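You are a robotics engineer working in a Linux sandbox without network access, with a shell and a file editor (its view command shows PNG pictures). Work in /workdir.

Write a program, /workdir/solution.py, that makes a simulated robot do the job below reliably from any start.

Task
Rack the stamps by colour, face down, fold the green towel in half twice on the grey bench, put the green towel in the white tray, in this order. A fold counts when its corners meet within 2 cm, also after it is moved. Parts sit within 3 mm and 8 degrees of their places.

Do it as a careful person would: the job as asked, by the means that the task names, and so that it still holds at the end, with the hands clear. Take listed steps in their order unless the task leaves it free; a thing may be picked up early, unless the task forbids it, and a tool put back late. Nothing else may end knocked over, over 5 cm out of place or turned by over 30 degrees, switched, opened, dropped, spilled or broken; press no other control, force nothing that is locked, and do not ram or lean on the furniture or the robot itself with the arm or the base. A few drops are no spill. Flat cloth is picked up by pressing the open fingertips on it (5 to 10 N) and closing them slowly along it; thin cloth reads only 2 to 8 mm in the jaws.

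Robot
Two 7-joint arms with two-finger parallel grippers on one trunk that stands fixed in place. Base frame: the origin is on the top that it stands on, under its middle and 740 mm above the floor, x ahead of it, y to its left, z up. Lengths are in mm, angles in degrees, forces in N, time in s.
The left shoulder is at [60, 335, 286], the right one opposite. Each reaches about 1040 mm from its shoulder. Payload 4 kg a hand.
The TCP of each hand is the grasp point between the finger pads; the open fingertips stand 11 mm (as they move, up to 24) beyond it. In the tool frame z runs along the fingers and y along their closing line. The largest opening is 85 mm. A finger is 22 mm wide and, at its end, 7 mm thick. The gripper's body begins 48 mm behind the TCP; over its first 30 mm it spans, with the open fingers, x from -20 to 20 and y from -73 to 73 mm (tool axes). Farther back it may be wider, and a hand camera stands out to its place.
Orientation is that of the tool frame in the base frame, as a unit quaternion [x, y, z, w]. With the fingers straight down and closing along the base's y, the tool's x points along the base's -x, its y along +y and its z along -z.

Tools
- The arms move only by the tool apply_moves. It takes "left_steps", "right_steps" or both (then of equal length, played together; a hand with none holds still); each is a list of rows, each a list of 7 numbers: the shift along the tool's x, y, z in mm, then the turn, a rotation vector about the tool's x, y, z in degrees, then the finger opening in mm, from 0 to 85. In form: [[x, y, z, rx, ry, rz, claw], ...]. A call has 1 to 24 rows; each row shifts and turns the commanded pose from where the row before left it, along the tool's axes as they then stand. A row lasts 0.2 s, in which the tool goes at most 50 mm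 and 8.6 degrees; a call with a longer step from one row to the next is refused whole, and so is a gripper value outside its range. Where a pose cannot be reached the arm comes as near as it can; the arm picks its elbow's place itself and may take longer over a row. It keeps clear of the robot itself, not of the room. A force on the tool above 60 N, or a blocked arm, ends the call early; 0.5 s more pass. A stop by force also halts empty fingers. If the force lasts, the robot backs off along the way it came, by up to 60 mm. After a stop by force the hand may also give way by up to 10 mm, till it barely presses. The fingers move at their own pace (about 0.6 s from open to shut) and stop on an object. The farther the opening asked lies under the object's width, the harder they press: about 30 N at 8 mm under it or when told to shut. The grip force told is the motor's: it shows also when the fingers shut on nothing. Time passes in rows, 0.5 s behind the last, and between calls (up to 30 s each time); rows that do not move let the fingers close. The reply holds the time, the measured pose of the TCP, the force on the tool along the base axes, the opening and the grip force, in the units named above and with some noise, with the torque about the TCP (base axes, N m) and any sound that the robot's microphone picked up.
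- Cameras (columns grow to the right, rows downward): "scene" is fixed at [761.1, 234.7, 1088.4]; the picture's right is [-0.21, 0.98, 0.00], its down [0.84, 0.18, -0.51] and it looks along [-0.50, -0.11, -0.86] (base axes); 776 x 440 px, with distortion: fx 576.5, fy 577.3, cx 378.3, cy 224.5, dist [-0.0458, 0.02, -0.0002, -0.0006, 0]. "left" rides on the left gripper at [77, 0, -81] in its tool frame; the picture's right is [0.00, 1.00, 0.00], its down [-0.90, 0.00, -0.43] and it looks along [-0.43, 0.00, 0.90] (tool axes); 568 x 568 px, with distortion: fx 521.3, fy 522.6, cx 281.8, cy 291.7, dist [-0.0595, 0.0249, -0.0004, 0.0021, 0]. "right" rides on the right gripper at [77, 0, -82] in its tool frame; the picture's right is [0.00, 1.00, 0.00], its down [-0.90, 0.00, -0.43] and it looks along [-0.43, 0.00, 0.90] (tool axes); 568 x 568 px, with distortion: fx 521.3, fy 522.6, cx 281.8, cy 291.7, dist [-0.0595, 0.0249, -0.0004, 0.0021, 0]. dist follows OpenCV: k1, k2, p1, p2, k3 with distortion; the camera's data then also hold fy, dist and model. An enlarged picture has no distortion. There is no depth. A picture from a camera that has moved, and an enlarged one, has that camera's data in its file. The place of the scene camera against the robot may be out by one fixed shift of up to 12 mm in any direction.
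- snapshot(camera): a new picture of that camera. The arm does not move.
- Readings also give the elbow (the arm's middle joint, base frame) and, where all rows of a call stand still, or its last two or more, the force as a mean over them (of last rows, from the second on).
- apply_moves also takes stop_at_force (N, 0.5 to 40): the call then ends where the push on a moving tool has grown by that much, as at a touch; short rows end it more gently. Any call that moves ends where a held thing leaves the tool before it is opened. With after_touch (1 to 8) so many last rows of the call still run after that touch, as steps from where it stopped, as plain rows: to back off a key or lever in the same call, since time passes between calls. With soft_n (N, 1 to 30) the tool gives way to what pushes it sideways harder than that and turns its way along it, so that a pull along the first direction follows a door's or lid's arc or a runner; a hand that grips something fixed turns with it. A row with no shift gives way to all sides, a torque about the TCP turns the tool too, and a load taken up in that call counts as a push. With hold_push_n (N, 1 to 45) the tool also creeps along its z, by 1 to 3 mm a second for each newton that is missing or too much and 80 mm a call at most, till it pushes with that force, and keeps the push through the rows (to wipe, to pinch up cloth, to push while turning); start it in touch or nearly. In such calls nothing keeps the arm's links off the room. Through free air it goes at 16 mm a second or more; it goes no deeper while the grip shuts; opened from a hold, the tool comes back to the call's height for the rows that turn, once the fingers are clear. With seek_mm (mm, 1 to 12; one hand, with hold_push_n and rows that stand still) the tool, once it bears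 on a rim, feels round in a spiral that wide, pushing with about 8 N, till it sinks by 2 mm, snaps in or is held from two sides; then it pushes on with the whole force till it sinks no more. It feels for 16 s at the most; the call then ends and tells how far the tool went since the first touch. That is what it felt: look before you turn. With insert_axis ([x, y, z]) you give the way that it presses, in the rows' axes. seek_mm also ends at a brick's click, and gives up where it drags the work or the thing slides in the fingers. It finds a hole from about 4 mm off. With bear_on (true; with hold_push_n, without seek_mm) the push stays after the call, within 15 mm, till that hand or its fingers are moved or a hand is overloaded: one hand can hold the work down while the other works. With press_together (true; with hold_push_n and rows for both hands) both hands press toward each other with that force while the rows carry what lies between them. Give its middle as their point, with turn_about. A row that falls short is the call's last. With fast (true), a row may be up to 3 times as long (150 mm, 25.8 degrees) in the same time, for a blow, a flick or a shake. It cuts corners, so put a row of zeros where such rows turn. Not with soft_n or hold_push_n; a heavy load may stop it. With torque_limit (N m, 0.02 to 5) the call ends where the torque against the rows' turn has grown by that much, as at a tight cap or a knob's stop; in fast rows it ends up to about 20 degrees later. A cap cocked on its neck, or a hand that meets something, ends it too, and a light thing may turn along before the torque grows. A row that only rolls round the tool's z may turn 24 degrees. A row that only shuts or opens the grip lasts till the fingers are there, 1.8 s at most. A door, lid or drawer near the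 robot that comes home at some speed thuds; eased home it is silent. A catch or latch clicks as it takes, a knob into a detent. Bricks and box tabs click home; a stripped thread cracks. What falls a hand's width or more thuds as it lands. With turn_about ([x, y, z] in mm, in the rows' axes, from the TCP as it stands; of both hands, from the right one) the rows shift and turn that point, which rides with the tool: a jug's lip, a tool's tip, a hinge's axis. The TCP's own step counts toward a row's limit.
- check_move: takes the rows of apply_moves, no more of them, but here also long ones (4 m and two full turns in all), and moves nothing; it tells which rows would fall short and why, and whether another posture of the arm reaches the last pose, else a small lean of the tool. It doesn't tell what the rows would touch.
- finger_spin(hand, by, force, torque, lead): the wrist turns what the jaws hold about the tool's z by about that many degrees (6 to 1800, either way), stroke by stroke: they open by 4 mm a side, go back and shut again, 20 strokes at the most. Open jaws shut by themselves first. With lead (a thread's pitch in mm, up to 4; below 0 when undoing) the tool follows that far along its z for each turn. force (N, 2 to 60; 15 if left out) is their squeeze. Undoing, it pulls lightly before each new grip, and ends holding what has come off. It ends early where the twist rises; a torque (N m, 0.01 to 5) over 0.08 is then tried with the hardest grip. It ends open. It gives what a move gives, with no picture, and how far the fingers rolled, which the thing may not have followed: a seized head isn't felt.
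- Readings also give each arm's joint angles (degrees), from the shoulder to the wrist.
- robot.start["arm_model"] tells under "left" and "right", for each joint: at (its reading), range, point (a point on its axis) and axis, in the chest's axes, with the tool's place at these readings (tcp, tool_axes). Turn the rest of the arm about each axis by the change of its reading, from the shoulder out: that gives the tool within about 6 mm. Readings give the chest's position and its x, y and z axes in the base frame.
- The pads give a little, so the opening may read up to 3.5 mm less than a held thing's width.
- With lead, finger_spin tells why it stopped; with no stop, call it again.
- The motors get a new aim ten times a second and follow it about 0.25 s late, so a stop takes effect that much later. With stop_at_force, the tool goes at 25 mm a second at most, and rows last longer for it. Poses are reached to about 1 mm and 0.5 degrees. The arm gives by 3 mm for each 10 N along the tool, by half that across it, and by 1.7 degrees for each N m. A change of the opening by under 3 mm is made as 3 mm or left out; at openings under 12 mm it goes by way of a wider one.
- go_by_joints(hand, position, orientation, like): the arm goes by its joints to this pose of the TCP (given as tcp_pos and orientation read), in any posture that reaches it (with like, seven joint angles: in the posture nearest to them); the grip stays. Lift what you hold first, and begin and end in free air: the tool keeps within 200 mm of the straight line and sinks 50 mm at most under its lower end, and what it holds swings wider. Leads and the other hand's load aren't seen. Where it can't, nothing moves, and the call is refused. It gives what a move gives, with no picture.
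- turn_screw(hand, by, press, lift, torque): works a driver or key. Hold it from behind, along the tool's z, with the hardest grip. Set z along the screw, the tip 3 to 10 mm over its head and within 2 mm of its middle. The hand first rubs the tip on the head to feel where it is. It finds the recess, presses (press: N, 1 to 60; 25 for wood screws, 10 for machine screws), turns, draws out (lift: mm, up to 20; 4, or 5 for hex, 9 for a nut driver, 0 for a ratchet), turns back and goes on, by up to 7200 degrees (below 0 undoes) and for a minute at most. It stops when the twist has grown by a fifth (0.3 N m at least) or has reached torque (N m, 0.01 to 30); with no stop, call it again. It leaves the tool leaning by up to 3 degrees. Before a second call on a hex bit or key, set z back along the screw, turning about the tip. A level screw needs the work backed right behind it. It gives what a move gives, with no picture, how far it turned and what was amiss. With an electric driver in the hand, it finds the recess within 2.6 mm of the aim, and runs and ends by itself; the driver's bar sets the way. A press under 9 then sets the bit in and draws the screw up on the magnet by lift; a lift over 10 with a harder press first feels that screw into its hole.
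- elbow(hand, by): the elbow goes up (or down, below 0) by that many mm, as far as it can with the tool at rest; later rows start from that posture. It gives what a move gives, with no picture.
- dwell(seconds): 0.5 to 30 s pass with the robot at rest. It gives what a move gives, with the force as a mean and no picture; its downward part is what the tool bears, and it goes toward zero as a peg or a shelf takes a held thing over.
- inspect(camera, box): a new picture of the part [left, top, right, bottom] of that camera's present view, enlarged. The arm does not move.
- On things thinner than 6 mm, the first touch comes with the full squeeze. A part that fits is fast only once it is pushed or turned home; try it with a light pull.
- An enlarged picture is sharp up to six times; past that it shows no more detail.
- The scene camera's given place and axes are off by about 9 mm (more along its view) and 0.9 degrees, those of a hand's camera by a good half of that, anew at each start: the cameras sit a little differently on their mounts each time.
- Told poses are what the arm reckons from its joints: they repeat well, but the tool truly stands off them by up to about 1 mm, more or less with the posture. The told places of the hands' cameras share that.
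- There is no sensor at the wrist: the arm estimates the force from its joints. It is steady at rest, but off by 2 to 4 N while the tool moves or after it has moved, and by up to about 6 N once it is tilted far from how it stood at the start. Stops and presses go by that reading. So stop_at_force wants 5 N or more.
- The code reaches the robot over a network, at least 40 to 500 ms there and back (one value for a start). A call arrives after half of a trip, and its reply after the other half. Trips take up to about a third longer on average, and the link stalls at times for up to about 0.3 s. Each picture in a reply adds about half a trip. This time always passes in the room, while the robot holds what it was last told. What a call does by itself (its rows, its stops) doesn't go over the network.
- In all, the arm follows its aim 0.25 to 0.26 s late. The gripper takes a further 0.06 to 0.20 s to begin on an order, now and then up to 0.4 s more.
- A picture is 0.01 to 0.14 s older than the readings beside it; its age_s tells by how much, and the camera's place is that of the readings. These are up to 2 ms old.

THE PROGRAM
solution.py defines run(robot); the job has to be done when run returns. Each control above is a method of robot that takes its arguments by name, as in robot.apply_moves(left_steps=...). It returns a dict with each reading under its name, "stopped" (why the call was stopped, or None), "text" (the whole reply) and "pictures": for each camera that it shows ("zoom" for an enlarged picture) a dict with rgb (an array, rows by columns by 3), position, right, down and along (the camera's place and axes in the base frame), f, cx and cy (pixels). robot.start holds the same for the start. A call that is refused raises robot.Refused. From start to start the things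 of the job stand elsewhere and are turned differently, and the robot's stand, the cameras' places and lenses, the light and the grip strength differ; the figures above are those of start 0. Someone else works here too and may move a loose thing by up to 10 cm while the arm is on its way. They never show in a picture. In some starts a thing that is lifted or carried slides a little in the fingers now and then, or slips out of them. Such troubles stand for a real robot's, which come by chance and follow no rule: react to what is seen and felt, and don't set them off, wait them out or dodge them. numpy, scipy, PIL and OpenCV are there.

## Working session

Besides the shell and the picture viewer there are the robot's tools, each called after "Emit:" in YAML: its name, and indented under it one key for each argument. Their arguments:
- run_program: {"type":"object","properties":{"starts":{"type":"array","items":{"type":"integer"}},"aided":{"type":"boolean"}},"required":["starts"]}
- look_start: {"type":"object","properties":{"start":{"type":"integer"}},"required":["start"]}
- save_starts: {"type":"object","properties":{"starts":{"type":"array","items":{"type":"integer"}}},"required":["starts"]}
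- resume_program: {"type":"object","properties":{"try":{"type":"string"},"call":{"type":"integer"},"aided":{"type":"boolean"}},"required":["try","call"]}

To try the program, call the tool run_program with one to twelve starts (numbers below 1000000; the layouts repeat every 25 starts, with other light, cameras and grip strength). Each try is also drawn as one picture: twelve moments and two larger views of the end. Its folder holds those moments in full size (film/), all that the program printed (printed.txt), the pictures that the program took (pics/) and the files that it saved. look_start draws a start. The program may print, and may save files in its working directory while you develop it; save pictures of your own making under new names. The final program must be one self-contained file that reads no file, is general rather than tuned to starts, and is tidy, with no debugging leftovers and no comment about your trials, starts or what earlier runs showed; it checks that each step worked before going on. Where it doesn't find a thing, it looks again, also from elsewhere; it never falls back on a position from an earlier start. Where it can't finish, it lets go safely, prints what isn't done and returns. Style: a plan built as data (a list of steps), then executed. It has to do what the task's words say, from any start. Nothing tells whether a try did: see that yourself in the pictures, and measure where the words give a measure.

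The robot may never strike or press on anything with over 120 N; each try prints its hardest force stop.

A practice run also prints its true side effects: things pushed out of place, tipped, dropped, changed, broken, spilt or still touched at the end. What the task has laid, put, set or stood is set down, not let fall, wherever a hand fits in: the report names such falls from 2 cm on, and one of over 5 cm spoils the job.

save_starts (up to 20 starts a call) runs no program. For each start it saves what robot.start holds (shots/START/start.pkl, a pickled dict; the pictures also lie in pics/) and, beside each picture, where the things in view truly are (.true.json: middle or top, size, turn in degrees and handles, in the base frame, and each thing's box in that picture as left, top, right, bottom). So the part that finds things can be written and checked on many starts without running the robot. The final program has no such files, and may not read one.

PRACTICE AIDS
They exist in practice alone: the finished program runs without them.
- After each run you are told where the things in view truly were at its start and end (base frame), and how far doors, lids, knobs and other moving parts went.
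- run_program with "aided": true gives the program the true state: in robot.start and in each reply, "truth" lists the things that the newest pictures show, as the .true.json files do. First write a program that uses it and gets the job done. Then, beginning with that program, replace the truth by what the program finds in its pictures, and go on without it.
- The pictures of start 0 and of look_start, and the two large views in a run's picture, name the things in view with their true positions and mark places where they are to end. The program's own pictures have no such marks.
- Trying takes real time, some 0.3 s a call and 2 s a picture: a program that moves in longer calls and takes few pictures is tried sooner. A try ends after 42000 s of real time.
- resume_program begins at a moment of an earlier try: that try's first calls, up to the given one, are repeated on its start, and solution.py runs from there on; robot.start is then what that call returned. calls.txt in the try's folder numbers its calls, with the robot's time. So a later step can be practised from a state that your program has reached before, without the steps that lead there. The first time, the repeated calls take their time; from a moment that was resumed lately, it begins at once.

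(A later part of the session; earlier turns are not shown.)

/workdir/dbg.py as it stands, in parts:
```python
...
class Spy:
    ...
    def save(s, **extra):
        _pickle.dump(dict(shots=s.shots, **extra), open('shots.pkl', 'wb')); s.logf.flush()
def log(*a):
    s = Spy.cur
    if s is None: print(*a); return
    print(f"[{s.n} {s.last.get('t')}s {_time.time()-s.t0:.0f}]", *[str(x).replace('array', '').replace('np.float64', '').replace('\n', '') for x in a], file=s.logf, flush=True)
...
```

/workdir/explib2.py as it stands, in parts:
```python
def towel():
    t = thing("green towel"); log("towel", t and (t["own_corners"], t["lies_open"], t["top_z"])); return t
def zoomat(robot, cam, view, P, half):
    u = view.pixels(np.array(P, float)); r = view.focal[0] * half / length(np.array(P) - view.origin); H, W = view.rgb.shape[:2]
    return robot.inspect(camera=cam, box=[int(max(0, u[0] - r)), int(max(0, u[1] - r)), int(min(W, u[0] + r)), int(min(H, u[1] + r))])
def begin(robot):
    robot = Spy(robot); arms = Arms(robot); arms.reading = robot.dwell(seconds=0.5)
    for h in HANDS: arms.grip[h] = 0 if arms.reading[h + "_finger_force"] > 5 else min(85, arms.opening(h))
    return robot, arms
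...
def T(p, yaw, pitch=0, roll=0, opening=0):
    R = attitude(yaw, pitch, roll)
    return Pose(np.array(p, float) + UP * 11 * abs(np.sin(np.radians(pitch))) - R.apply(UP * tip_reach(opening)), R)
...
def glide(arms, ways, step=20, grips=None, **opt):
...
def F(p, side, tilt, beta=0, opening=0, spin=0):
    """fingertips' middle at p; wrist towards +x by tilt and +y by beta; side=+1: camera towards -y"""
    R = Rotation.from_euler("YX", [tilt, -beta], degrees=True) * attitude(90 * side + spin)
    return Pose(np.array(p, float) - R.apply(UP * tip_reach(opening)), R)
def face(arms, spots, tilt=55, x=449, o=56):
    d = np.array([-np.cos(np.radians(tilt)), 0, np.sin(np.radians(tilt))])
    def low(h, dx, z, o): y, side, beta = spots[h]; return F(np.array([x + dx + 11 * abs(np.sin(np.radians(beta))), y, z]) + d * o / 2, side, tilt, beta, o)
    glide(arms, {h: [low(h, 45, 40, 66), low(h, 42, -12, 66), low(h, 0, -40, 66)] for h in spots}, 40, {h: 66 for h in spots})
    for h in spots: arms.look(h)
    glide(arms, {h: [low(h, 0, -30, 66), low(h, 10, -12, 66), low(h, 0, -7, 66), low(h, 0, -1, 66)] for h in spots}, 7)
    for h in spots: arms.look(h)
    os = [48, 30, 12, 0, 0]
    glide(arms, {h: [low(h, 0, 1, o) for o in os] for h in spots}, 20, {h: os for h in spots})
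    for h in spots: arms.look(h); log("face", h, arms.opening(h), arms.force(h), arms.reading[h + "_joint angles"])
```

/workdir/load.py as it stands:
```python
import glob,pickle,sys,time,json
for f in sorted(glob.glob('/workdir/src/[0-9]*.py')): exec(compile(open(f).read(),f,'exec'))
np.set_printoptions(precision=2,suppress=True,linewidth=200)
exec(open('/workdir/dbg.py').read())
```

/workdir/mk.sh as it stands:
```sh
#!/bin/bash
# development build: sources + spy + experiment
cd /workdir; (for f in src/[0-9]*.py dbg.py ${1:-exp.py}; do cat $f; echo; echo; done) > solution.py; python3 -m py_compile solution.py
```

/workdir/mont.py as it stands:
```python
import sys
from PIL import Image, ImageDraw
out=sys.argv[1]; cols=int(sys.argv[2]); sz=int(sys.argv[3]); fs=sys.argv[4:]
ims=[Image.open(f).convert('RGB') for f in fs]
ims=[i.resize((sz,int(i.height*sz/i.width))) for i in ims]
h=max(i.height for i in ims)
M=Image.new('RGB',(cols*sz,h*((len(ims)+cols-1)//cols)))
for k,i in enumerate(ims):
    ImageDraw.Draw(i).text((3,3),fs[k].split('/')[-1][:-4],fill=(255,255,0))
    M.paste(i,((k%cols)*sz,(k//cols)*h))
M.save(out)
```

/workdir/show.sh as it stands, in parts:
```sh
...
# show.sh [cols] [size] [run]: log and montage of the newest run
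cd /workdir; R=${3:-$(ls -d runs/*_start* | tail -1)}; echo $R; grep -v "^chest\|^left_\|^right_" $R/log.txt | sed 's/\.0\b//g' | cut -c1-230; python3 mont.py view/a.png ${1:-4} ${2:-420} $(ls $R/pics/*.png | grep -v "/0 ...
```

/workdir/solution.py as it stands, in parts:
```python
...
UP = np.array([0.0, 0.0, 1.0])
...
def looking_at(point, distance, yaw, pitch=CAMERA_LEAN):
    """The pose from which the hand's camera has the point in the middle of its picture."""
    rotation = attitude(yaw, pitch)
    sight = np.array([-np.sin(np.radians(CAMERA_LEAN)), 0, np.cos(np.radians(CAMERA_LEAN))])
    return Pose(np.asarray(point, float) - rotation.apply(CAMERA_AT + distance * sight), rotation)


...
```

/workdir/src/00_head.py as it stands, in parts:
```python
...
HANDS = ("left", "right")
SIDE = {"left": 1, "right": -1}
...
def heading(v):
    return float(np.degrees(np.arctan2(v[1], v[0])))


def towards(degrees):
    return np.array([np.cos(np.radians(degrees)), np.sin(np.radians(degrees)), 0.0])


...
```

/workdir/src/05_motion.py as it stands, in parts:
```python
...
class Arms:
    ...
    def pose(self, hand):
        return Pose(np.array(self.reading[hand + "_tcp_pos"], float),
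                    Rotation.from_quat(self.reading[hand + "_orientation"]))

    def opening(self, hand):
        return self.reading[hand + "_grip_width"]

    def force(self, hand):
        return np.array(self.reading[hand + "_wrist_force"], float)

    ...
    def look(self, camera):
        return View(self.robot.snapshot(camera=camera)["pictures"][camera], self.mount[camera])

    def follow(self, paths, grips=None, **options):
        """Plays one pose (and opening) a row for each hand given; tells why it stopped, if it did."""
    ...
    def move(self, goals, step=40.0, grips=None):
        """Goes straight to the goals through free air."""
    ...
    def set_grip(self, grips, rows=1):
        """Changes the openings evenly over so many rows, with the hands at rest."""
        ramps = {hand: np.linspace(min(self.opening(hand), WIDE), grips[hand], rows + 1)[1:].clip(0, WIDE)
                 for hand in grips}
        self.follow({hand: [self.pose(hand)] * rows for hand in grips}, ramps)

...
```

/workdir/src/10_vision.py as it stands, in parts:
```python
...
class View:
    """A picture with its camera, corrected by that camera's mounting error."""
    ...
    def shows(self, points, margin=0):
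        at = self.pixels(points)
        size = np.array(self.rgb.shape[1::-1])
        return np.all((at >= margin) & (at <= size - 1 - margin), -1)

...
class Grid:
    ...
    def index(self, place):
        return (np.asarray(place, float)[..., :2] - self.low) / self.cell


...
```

View /workdir/view/a.png

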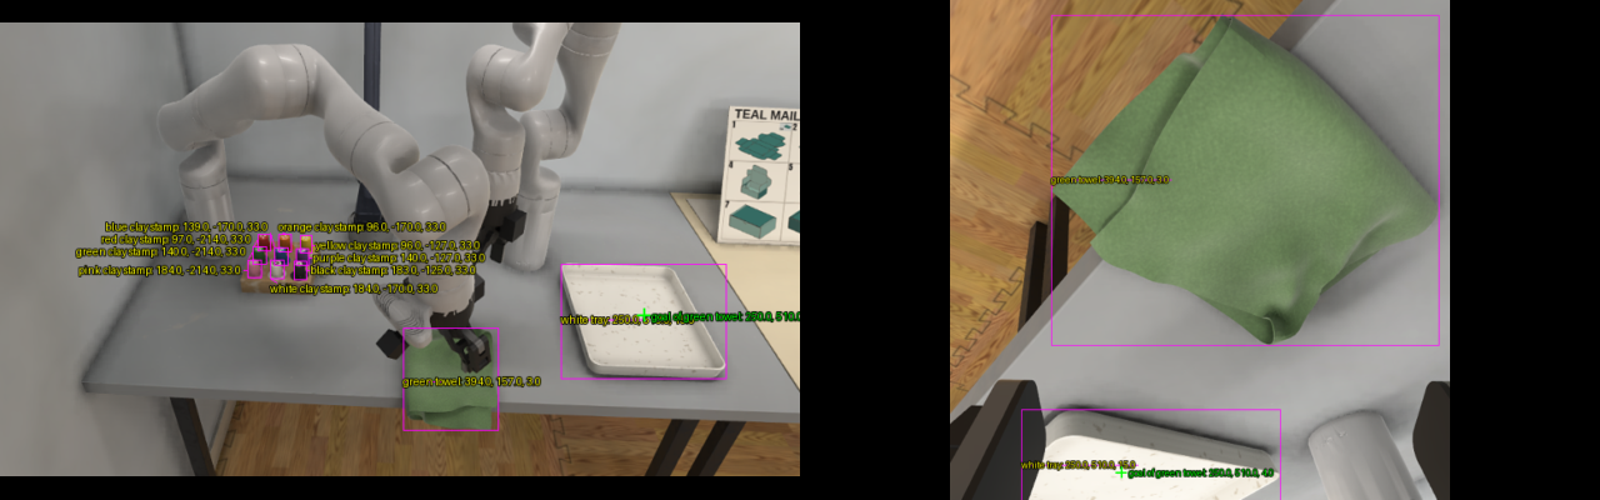

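```bash
cd /workdir
python3 - <<'EOF'
s=open('explib2.py').read()
s=s[:s.index('def face(')]+'''def face(arms, spots, tilt=52, x=448, O=48):
    d = np.array([-np.cos(np.radians(tilt)), 0, np.sin(np.radians(tilt))])
    def low(h, dx, z, o): y, side, beta = spots[h]; return F(np.array([x + dx + 11 * abs(np.sin(np.radians(beta))), y, z]) + d * o / 2, side, tilt, beta, o)
    glide(arms, {h: [low(h, 28, 30, O), low(h, 28, -8, O), low(h, 0, -24, O)] for h in spots}, 30, {h: O for h in spots})
    os = [O, O, O, O, 30, 12, 0, 0]
    glide(arms, {h: [low(h, dx, z, o) for dx, z, o in zip([0, 4, 0, 0, 0, 0, 0, 0], [-15, -7, -4, 0, 1, 1, 1, 1], os)] for h in spots}, 20, {h: os for h in spots})
    for h in spots: log("face", h, arms.opening(h), arms.force(h), arms.reading[h + "_joint angles"])
'''
open('explib2.py','w').write(s)
EOF
cat > exp2.py <<'EOF'
def run(robot):
    robot, arms = begin(robot)
    try:
        sc = View(robot.snapshot(camera="scene")["pictures"]["scene"]); t = towel()
        C = {"right": np.array(t["own_corners"][0]), "left": np.array(t["own_corners"][1])}
        spot = lambda h, x, z: F((x - 42, C[h][1] - 25 * SIDE[h], z), SIDE[h], 0, opening=16)
        arms.move({h: [spot(h, C[h][0], 90), spot(h, C[h][0], 25), spot(h, C[h][0], 5)] for h in HANDS}, grips={h: 16 for h in HANDS})
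        arms.follow({h: [spot(h, x, 5) for x in np.r_[[C[h][0]] * 4, np.linspace(C[h][0], 465, 8), 465]] for h in HANDS}, hold_push_n=6)
        log([arms.pose(h).position - spot(h, 465, 0).position for h in HANDS], arms.force("left"))
        glide(arms, {h: [spot(h, 465, 40)] for h in HANDS}); arms.look("left"); t = towel()
        C = {"right": np.array(t["own_corners"][0]), "left": np.array(t["own_corners"][1])}
        face(arms, {h: (C[h][1] - 13 * SIDE[h], SIDE[h], 0) for h in HANDS}); arms.look("left"); arms.look("right"); towel()
        L = C["left"][1] - C["right"][1] - 26 + 3
        def pair(pts): return {h: [T(np.array([x, y, z]) + SIDE[h] * L / 2 * towards(90 + a), 90 * SIDE[h] + a, 0, SIDE[h] * r) for x, y, z, a, r in pts] for h in HANDS}
        X = 465 - 13 - L / 2
        glide(arms, pair([(430, 40, 80, 0, 25), (330, 40, 240, 0, 0), (X, 60, 385, 0, 0), (X, 90, 385, 30, 0), (X, 120, 385, 60, -8), (X, 170, 385, 90, -20)]), 30); zoomat(robot, "scene", sc, [330, 100, 180], 280); towel()
        glide(arms, pair([(X, -30, 290, 90, 0), (X, -95, 175, 90, 10), (X, 20, 125, 90, 0)]), 20); arms.look("left"); arms.look("right"); t = towel()
        a, b = np.array(t["own_corners"][3]), np.array(t["own_corners"][2]); m = (a + b) / 2; A = heading(b - a) % 360 - 90
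        glide(arms, pair([(m[0], m[1] - 40, 60, A, 5), (m[0], m[1] - 15, 8, A, 5)]), 15); arms.look("left"); towel()
        arms.set_grip({h: 36 for h in HANDS}); arms.look("left"); towel()
        glide(arms, pair([(m[0], m[1], 20, A, 0), (m[0], m[1], 120, A, 0)]), 20); arms.look("left"); arms.look("right"); towel(); zoomat(robot, "scene", sc, [330, 20, 0], 200)
    except Trouble as e:
        log("TROUBLE", e)
    finally:
        robot.save(mount=arms.mount)
EOF
./mk.sh "explib2.py exp2.py"; sed -i 's#\$(ls \$R/pics/\*.png | grep -v "/000_")#$(ls $R/pics/*.png | grep -v "/000_" | tail -n +${SKIP:-3})#' show.sh; cat show.sh
```

```text
#!/bin/bash
# show.sh [cols] [size] [run]: log and montage of the newest run
cd /workdir; R=${3:-$(ls -d runs/*_start* | tail -1)}; echo $R; grep -v "^chest\|^left_\|^right_" $R/log.txt | sed 's/\.0\b//g' | cut -c1-230; python3 mont.py view/a.png ${1:-4} ${2:-420} $(ls $R/pics/*.png | grep -v "/000_" | tail -n +${SKIP:-3})
```

Emit:
resume_program:
  try: "017_start13"
  call: 247
  aided: true

```text
start 13: the program ran to its end; ended at 434 s after 25 calls; force stops 0; side effects: none; picture: runs/021_start13/film.png
truly, at the start (base frame, mm): red clay stamp middle [337.0, -38.0, 25.0], turned -29.0 degrees; orange clay stamp middle [75.0, -256.0, 25.0], turned -54.0 degrees; yellow clay stamp middle [268.0, -307.0, 25.0], turned 21.0 degrees; green clay stamp middle [229.0, -112.0, 25.0], turned -45.0 degrees; blue clay stamp middle [226.0, -226.0, 25.0], turned 64.0 degrees; purple clay stamp middle [323.0, -157.0, 25.0], turned 66.0 degrees; pink clay stamp middle [367.0, -250.0, 25.0], turned 57.0 degrees; white clay stamp middle [240.0, -163.0, 25.0], turned 125.0 degrees; black clay stamp middle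 [240.0, 18.0, 25.0], turned -5.0 degrees; green towel middle [179.0, 123.0, 20.0], its own corners [[291.0, 185.0, 1.0], [193.0, 156.0, 1.0], [12.0, 123.0, 1.0], [120.0, 16.0, 1.0]], 27% lying open; grey bench top [100.0, 150.0, 0.0], turned 90.0 degrees; towel tray top [250.0, 510.0, 4.0], turned 90.0 degrees
truly, at the end (base frame, mm): red clay stamp middle [97.0, -214.0, 33.0], turned 16.0 degrees; orange clay stamp middle [96.0, -170.0, 33.0], turned 79.0 degrees; yellow clay stamp middle [96.0, -127.0, 33.0], turned 20.0 degrees; green clay stamp middle [140.0, -214.0, 33.0], turned 59.0 degrees; blue clay stamp middle [139.0, -170.0, 33.0], turned 78.0 degrees; purple clay stamp middle [140.0, -127.0, 33.0], turned 51.0 degrees; pink clay stamp middle [184.0, -214.0, 33.0], turned 12.0 degrees; white clay stamp middle [184.0, -170.0, 33.0], turned 125.0 degrees; black clay stamp middle [183.0, -125.0, 33.0], turned 85.0 degrees; green towel middle [319.0, 39.0, 2.0], its own corners [[468.0, 126.0, 7.0], [179.0, 141.0, 5.0], [178.0, 138.0, 1.0], [467.0, 117.0, 1.0]], 51% lying open; grey bench top [100.0, 150.0, 0.0], turned 90.0 degrees; towel tray top [250.0, 510.0, 4.0], turned 90.0 degrees; white tray middle [250.0, 510.0, 15.0], turned 90.0 degrees
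```

```bash
cd /workdir && ./show.sh 4 400
```

```text
runs/021_start13
[2 397.4s 2] towel ([[425, -103, 6], [422, 181, 4], [159, 185, 2], [158, -100, 7]], 0.7, 27)
[4 404.9s 15] [([-0.1 ,  0.  ,  2.22]), ([-0.9 ,  0.4 ,  1.92])] [-2.6  0.9  7.3]
[6 405.9s 18] towel ([[464, -104, 5], [464, 181, -2], [174, 189, 1], [176, -96, 1]], 0.74, 15)
[8 411.3s 28] face left 2 [-0.6  0.6  8.6] [6.3, 79.2, -23.5, 46.1, 6.1, 107.1, 66.7]
[8 411.3s 28] face right 2 [0.2 0.6 5.8] [19.6, 81, -1.4, 36.7, -16, 111.8, 70.7]
[10 411.3s 31] towel ([[461, -105, 13], [462, 178, 15], [176, 190, 1], [177, -96, 1]], 0.73, 15)
[12 419.2s 64] MISS {'left': (3.3), 'right': (5)} 
[13 419.2s 66] towel ([[462, 166, 399], [178, 165, 400], [171, 160, 8], [454, 215, 15]], 0.11, 401)
[17 425.6s 96] towel ([[466, 20, 144], [180, 20, 145], [177, 127, 5], [465, 112, 5]], 0.51, 145)
[19 428.7s 109] towel ([[466, 99, 29], [180, 114, 30], [179, 137, 1], [467, 116, 3]], 0.5, 30)
[21 431.4s 120] towel ([[464, 116, 27], [189, 125, 33], [178, 138, 1], [466, 115, 4]], 0.51, 33)
[24 433.6s 126] towel ([[468, 126, 7], [179, 141, 5], [178, 138, 1], [467, 117, 1]], 0.51, 13)
```

View /workdir/view/a.png

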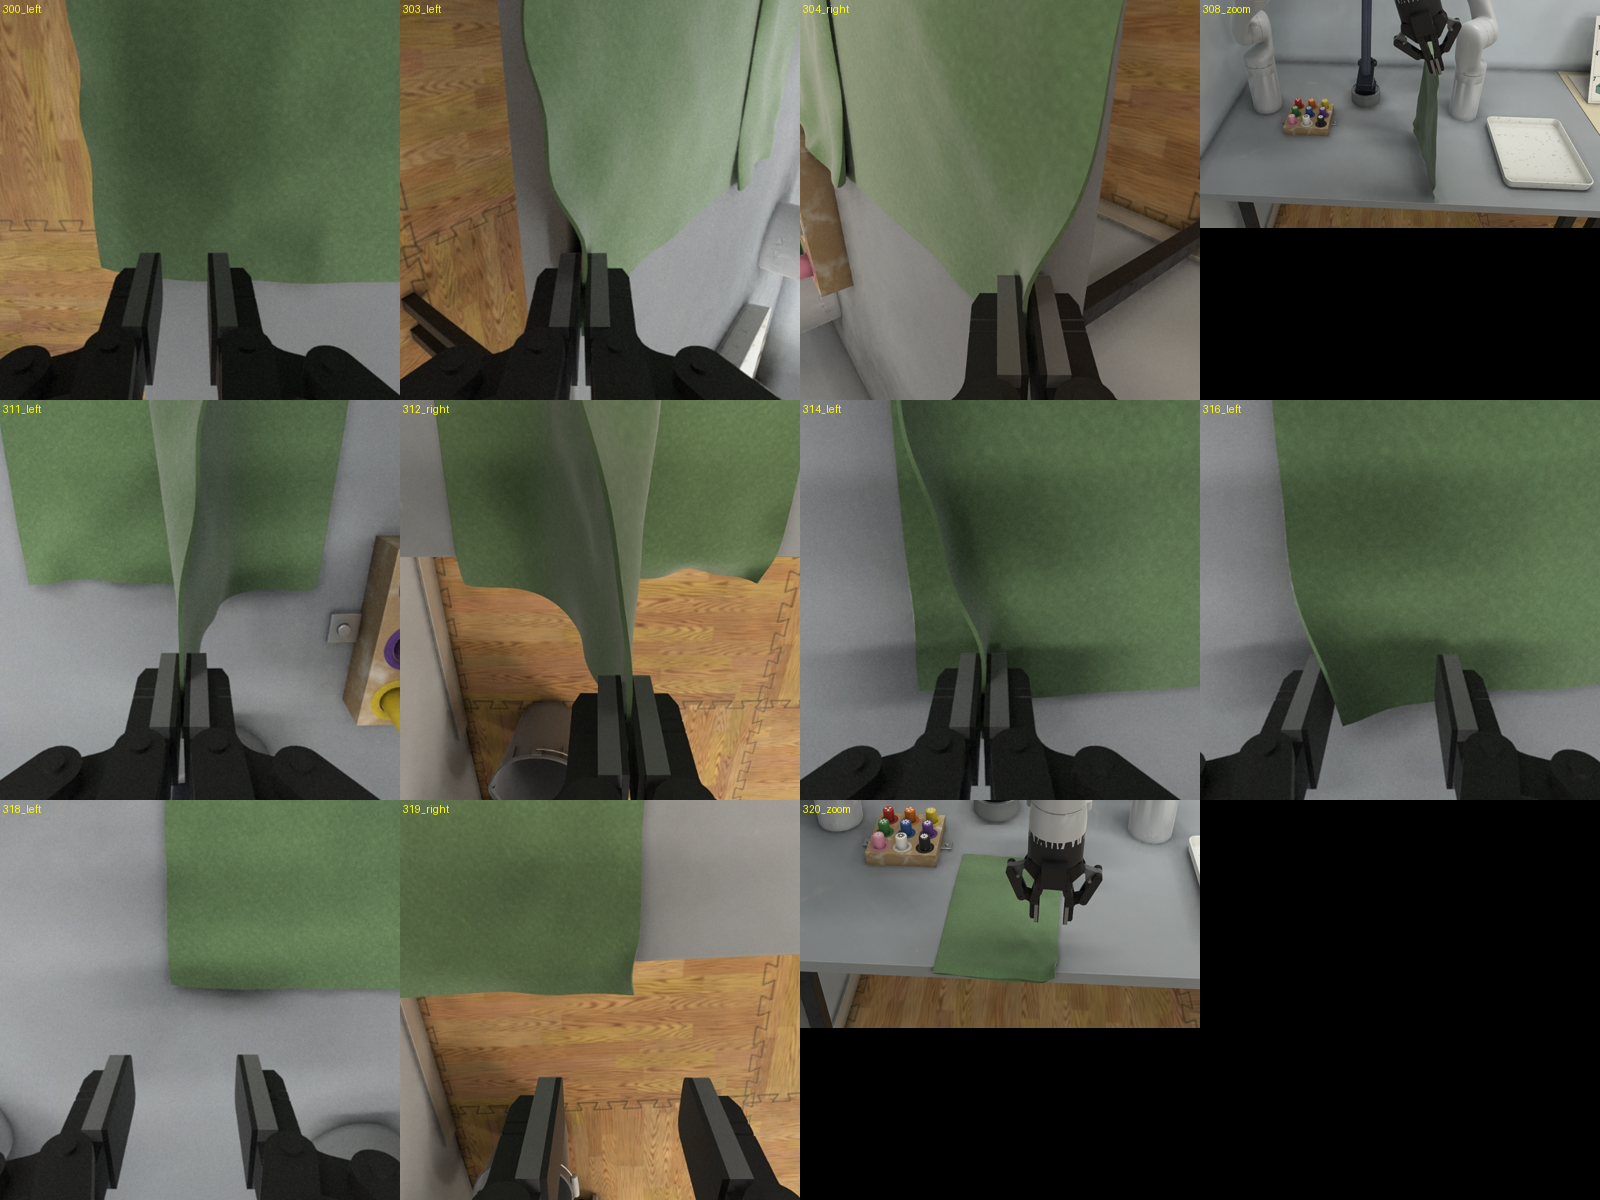

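```bash
cd /workdir
tail -1 runs/021_start13/calls.txt; sed -i 's/def face(arms, spots, tilt=52, x=448, O=48)/def face(arms, spots, tilt=50, x=449, O=48)/; s/\[-15, -7, -4, 0, 1, 1, 1, 1\]/[-15, -7, -4, 0, 2, 3, 3, 3]/' explib2.py; cat > exp2.py <<'EOF'
def run(robot):
    robot, arms = begin(robot)
    try:
        sc = View(robot.snapshot(camera="scene")["pictures"]["scene"]); t = towel(); log(t["corners"])
        C = np.array(t["corners"], float); pick = lambda sx, sy: C[np.argmax(sx * C[:, 0] + sy * C[:, 1])]
        yl, yr = 117 - 13, pick(1, -1)[1] + 17
        arms.move({"left": [T((300, 200, 150), 180), F((440, yl + 100, 120), -1, 10, 8)], "right": [T((440, -60, 150), -30), F((440, yr - 100, 120), 1, 10, -8)]})
        glide(arms, {"left": [F((470, yl, 70), -1, 45, 8)], "right": [F((470, yr, 70), 1, 45, -8)]}, 40)
        face(arms, {"left": (yl, -1, 8), "right": (yr, 1, -8)}); arms.look("left"); arms.look("right"); towel()
        a = {"left": np.array([450., yl, 0]), "right": np.array([450., yr - 2, 0])}
        b = {"left": np.array([178. + 16, 139 - 17, 0]), "right": np.array([pick(-1, -1)[0] + 16, yr - 2 + (139 - 17 - yl), 0])}
        be = {"left": (8, -3), "right": (-8, -10)}
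        def both(pts): return {h: [F(a[h] + (b[h] - a[h]) * s + z * UP, -SIDE[h], tl, np.interp(s, [0.5, 1], be[h])) for s, z, tl in pts] for h in HANDS}
        glide(arms, both([(0.08, 45, 35), (0.28, 100, 15), (0.5, 120, 0)]), 15); arms.look("left"); towel()
        glide(arms, both([(0.72, 100, -5), (0.9, 55, -5), (1, 12, 0)]), 15); arms.look("left"); towel()
        arms.set_grip({h: 36 for h in HANDS})
        glide(arms, both([(1.05, 25, 2), (1.0, 130, 2)]), 20); towel()
        arms.move({"right": T((300, -250, 200), -230)})
        arms.move({"left": looking_at([260, 40, 0], 330, 180, 10)}, grips={"left": 85}); arms.look("left"); t = towel(); log(t["corners"])
        C = np.array(t["corners"], float); p = (pick(1, 1) + pick(1, -1)) / 2; p[2] = 0
        tilt = 25; d = np.array([-np.cos(np.radians(tilt)), 0, np.sin(np.radians(tilt))])
        low = lambda z, o: F(p + [3, 0, z] + d * o / 2, 1, tilt, 0, o)
        arms.move({"left": [low(100, 56), low(15, 56)]}, grips={"left": 56})
        os = [56, 56, 44, 32, 20, 12, 0, 0]
        glide(arms, {"left": [low(4, max(o, 8)) for o in os]}, 20, {"left": os}); arms.look("left"); log(arms.opening("left"), arms.force("left")); towel()
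        P = lambda x, y, z, a, r=35: T((x, y, z), 90 + a, 0, r)
        glide(arms, {"left": [P(p[0] + 25, p[1] + 5, 20, 10), P(365, p[1] + 50, 20, 45), P(360, p[1] + 150, 20, 80, 25), P(340, 300, 25, 90, 15)]}, 15); zoomat(robot, "scene", sc, [300, 300, 0], 250); towel()
        glide(arms, {"left": [P(325, 370, 50, 90, 20), P(290, 460, 50, 95), P(255, 560, 45, 95, 45), P(250, 600, 45, 90, 45)]}, 15); zoomat(robot, "scene", sc, [280, 480, 0], 200); towel()
        glide(arms, {"left": [P(250, 580, 12, 90, 20)]}, 15); arms.set_grip({"left": 30})
        glide(arms, {"left": [P(250, 595, 60, 90, 20)]}, 15)
        arms.move({"left": looking_at([250, 510, 0], 350, 180, 0)}, grips={"left": 85}); arms.look("left"); towel(); zoomat(robot, "scene", sc, [280, 480, 0], 200)
    except Trouble as e:
        log("TROUBLE", e)
    finally:
        robot.save(mount=arms.mount)
EOF
./mk.sh "explib2.py exp2.py"
```

```text
272 433.9 s inspect
```

Emit:
resume_program:
  try: "021_start13"
  call: 272
  aided: true

```text
start 13: the program ran to its end; ended at 483 s after 24 calls; force stops 0; side effects: clay towel is still touched; picture: runs/022_start13/film.png
truly, at the start (base frame, mm): red clay stamp middle [337.0, -38.0, 25.0], turned -29.0 degrees; orange clay stamp middle [75.0, -256.0, 25.0], turned -54.0 degrees; yellow clay stamp middle [268.0, -307.0, 25.0], turned 21.0 degrees; green clay stamp middle [229.0, -112.0, 25.0], turned -45.0 degrees; blue clay stamp middle [226.0, -226.0, 25.0], turned 64.0 degrees; purple clay stamp middle [323.0, -157.0, 25.0], turned 66.0 degrees; pink clay stamp middle [367.0, -250.0, 25.0], turned 57.0 degrees; white clay stamp middle [240.0, -163.0, 25.0], turned 125.0 degrees; black clay stamp middle [240.0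, 18.0, 25.0], turned -5.0 degrees; green towel middle [179.0, 123.0, 20.0], its own corners [[291.0, 185.0, 1.0], [193.0, 156.0, 1.0], [12.0, 123.0, 1.0], [120.0, 16.0, 1.0]], 27% lying open; grey bench top [100.0, 150.0, 0.0], turned 90.0 degrees; towel tray top [250.0, 510.0, 4.0], turned 90.0 degrees
truly, at the end (base frame, mm): red clay stamp middle [97.0, -214.0, 33.0], turned 16.0 degrees; orange clay stamp middle [96.0, -170.0, 33.0], turned 79.0 degrees; yellow clay stamp middle [96.0, -127.0, 33.0], turned 20.0 degrees; green clay stamp middle [140.0, -214.0, 33.0], turned 59.0 degrees; blue clay stamp middle [139.0, -170.0, 33.0], turned 78.0 degrees; purple clay stamp middle [140.0, -127.0, 33.0], turned 51.0 degrees; pink clay stamp middle [184.0, -214.0, 33.0], turned 12.0 degrees; white clay stamp middle [184.0, -170.0, 33.0], turned 125.0 degrees; black clay stamp middle [183.0, -125.0, 33.0], turned 85.0 degrees; green towel middle [312.0, 355.0, 17.0], its own corners [[226.0, 279.0, 9.0], [227.0, 285.0, 5.0], [230.0, 283.0, 1.0], [229.0, 286.0, 10.0]], 23% lying open; grey bench top [100.0, 150.0, 0.0], turned 90.0 degrees; towel tray top [250.0, 510.0, 4.0], turned 90.0 degrees; white tray middle [250.0, 510.0, 15.0], turned 90.0 degrees
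```

```bash
cd /workdir && ./show.sh 4 400
```

```text
runs/022_start13
[2 435.1s 2] towel ([[468, 126, 7], [179, 141, 5], [178, 138, 1], [467, 117, 1]], 0.51, 13)
[2 435.1s 2] [[165, -55, 1], [464, -69, 0], [468, 126, 7], [179, 141, 5]]
[7 450.0s 22] MISS {'left': (4.2), 'right': (0.3)} 
[7 450.0s 22] face left 3.2 [-3.3  2.5 11.3] [-154.8, -79, -144.4, 46.9, -45.5, 114, -90.2]
[7 450.0s 22] face right 2.8 [ 1.2 -1.5 -1.1] [28, 79.3, 27.4, 42.7, -45.3, 111.3, -100.4]
[9 450.0s 25] towel ([[468, 124, 23], [183, 141, 6], [180, 138, 1], [465, 122, 19]], 0.51, 23)
[10 454.1s 46] MISS {'left': (5.7), 'right': (0.3)} 
[11 454.1s 47] towel ([[320, 134, 137], [181, 140, 5], [179, 138, 1], [321, 132, 134]], 0.3, 138)
[13 457.8s 68] towel ([[195, 138, 40], [174, 140, 5], [173, 137, 1], [196, 136, 37]], 0.24, 40)
[15 462.5s 85] towel ([[195, 138, 40], [174, 140, 5], [173, 137, 1], [196, 136, 37]], 0.24, 40)
[18 468.5s 92] towel ([[160, 142, 7], [174, 140, 2], [173, 137, 1], [165, 140, 9]], 0.27, 23)
[18 468.5s 92] [[160, 142, 7], [161, -50, 7], [309, -52, 1], [308, 143, 18]]
[21 474.9s 105] 4.8 [-2.   0.7  2. ]
[21 474.9s 105] towel ([[173, 142, 9], [179, 140, 5], [177, 137, 1], [178, 138, 10]], 0.26, 23)
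[23 480.1s 132] towel ([[243, 170, 9], [244, 176, 5], [247, 174, 1], [247, 177, 10]], 0.25, 38)
[24 483.2s 147] MISS {'left': (208.5)} 
[24 483.2s 147] TROUBLE stop
```

View /workdir/view/a.png

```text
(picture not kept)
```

```bash
cd /workdir
python3 - <<'EOF'
exec(open('load.py').read())
st=pickle.load(open('shots/0/start.pkl','rb'))
print([j['range'] for j in st['arm_model']['left']['joints']] if 'joints' in st['arm_model']['left'] else st['arm_model']['left'].keys())
print([k for k in st if k not in('pictures',)])
for s in range(25):
    st=pickle.load(open(f'shots/{s}/start.pkl','rb')); v=View(st['pictures']['scene'])
    print(s, v.origin.round(), v.shows(np.array([[110,395,30],[390,395,30],[110,625,30],[390,625,30]])).astype(int), end=' | ')
EOF
python3 mont.py view/a.png 5 330 $(for s in 1 2 3 4 5 6 7 8 9 10 11 12 14 15 16; do ls shots/$s/pics/*scene.png; done); python3 -c "
from PIL import Image
import numpy as np
a=np.array(Image.open('/workdir/view/a.png').convert('RGB')); a=a[a.reshape(len(a),-1).max(1)>0]; Image.fromarray(a).save('/workdir/view/a.png')"
```

```text
dict_keys(['at', 'range', 'point', 'axis', 'slides', 'tcp', 'tool_axes'])
['stopped', 'text', 't', 'left_tcp_pos', 'left_orientation', 'left_wrist_force', 'left_torque', 'left_grip_width', 'left_finger_force', 'left_joint angles', 'left_elbow', 'right_tcp_pos', 'right_orientation', 'right_wrist_force', 'right_torque', 'right_grip_width', 'right_finger_force', 'right_joint angles', 'right_elbow', 'chest position', 'chest axes', 'arm_model']
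0 [ 761.  235. 1088.] [1 1 1 1] | 1 [ 842.  411. 1002.] [1 1 1 1] | 2 [1349.  381.  905.] [1 1 1 1] | 3 [1256.  631.  930.] [1 1 1 1] | 4 [892. 268. 963.] [1 1 1 1] | 5 [1275.  711. 1514.] [1 1 1 1] | 6 [1195.  636. 1014.] [1 1 1 1] | 7 [1145.  267. 1191.] [1 1 1 1] | 8 [ 398. 1021.  840.] [1 1 1 0] | 9 [1038.  449.  774.] [1 1 1 1] | 10 [1235.  708. 1554.] [1 1 1 1] | 11 [1103.  382.  714.] [1 1 1 1] | 12 [870. 586. 855.] [1 1 1 1] | 13 [1062.   76.  732.] [1 1 1 1] | 14 [961. -21. 869.] [1 1 1 1] | 15 [918. 490. 856.] [1 1 1 1] | 16 [1234.  661. 1580.] [1 1 1 1] | 17 [1202.  730.  943.] [1 1 1 1] | 18 [387. 971. 919.] [1 1 1 0] | 19 [1597.   37. 1345.] [1 1 1 1] | 20 [1307.  352.  980.] [1 1 1 1] | 21 [868. 312. 981.] [1 1 1 1] | 22 [921. 499. 872.] [1 1 1 1] | 23 [ 840.  240. 1002.] [1 1 1 1] | 24 [1056.  253.  752.] [1 1 1 1] | 
```

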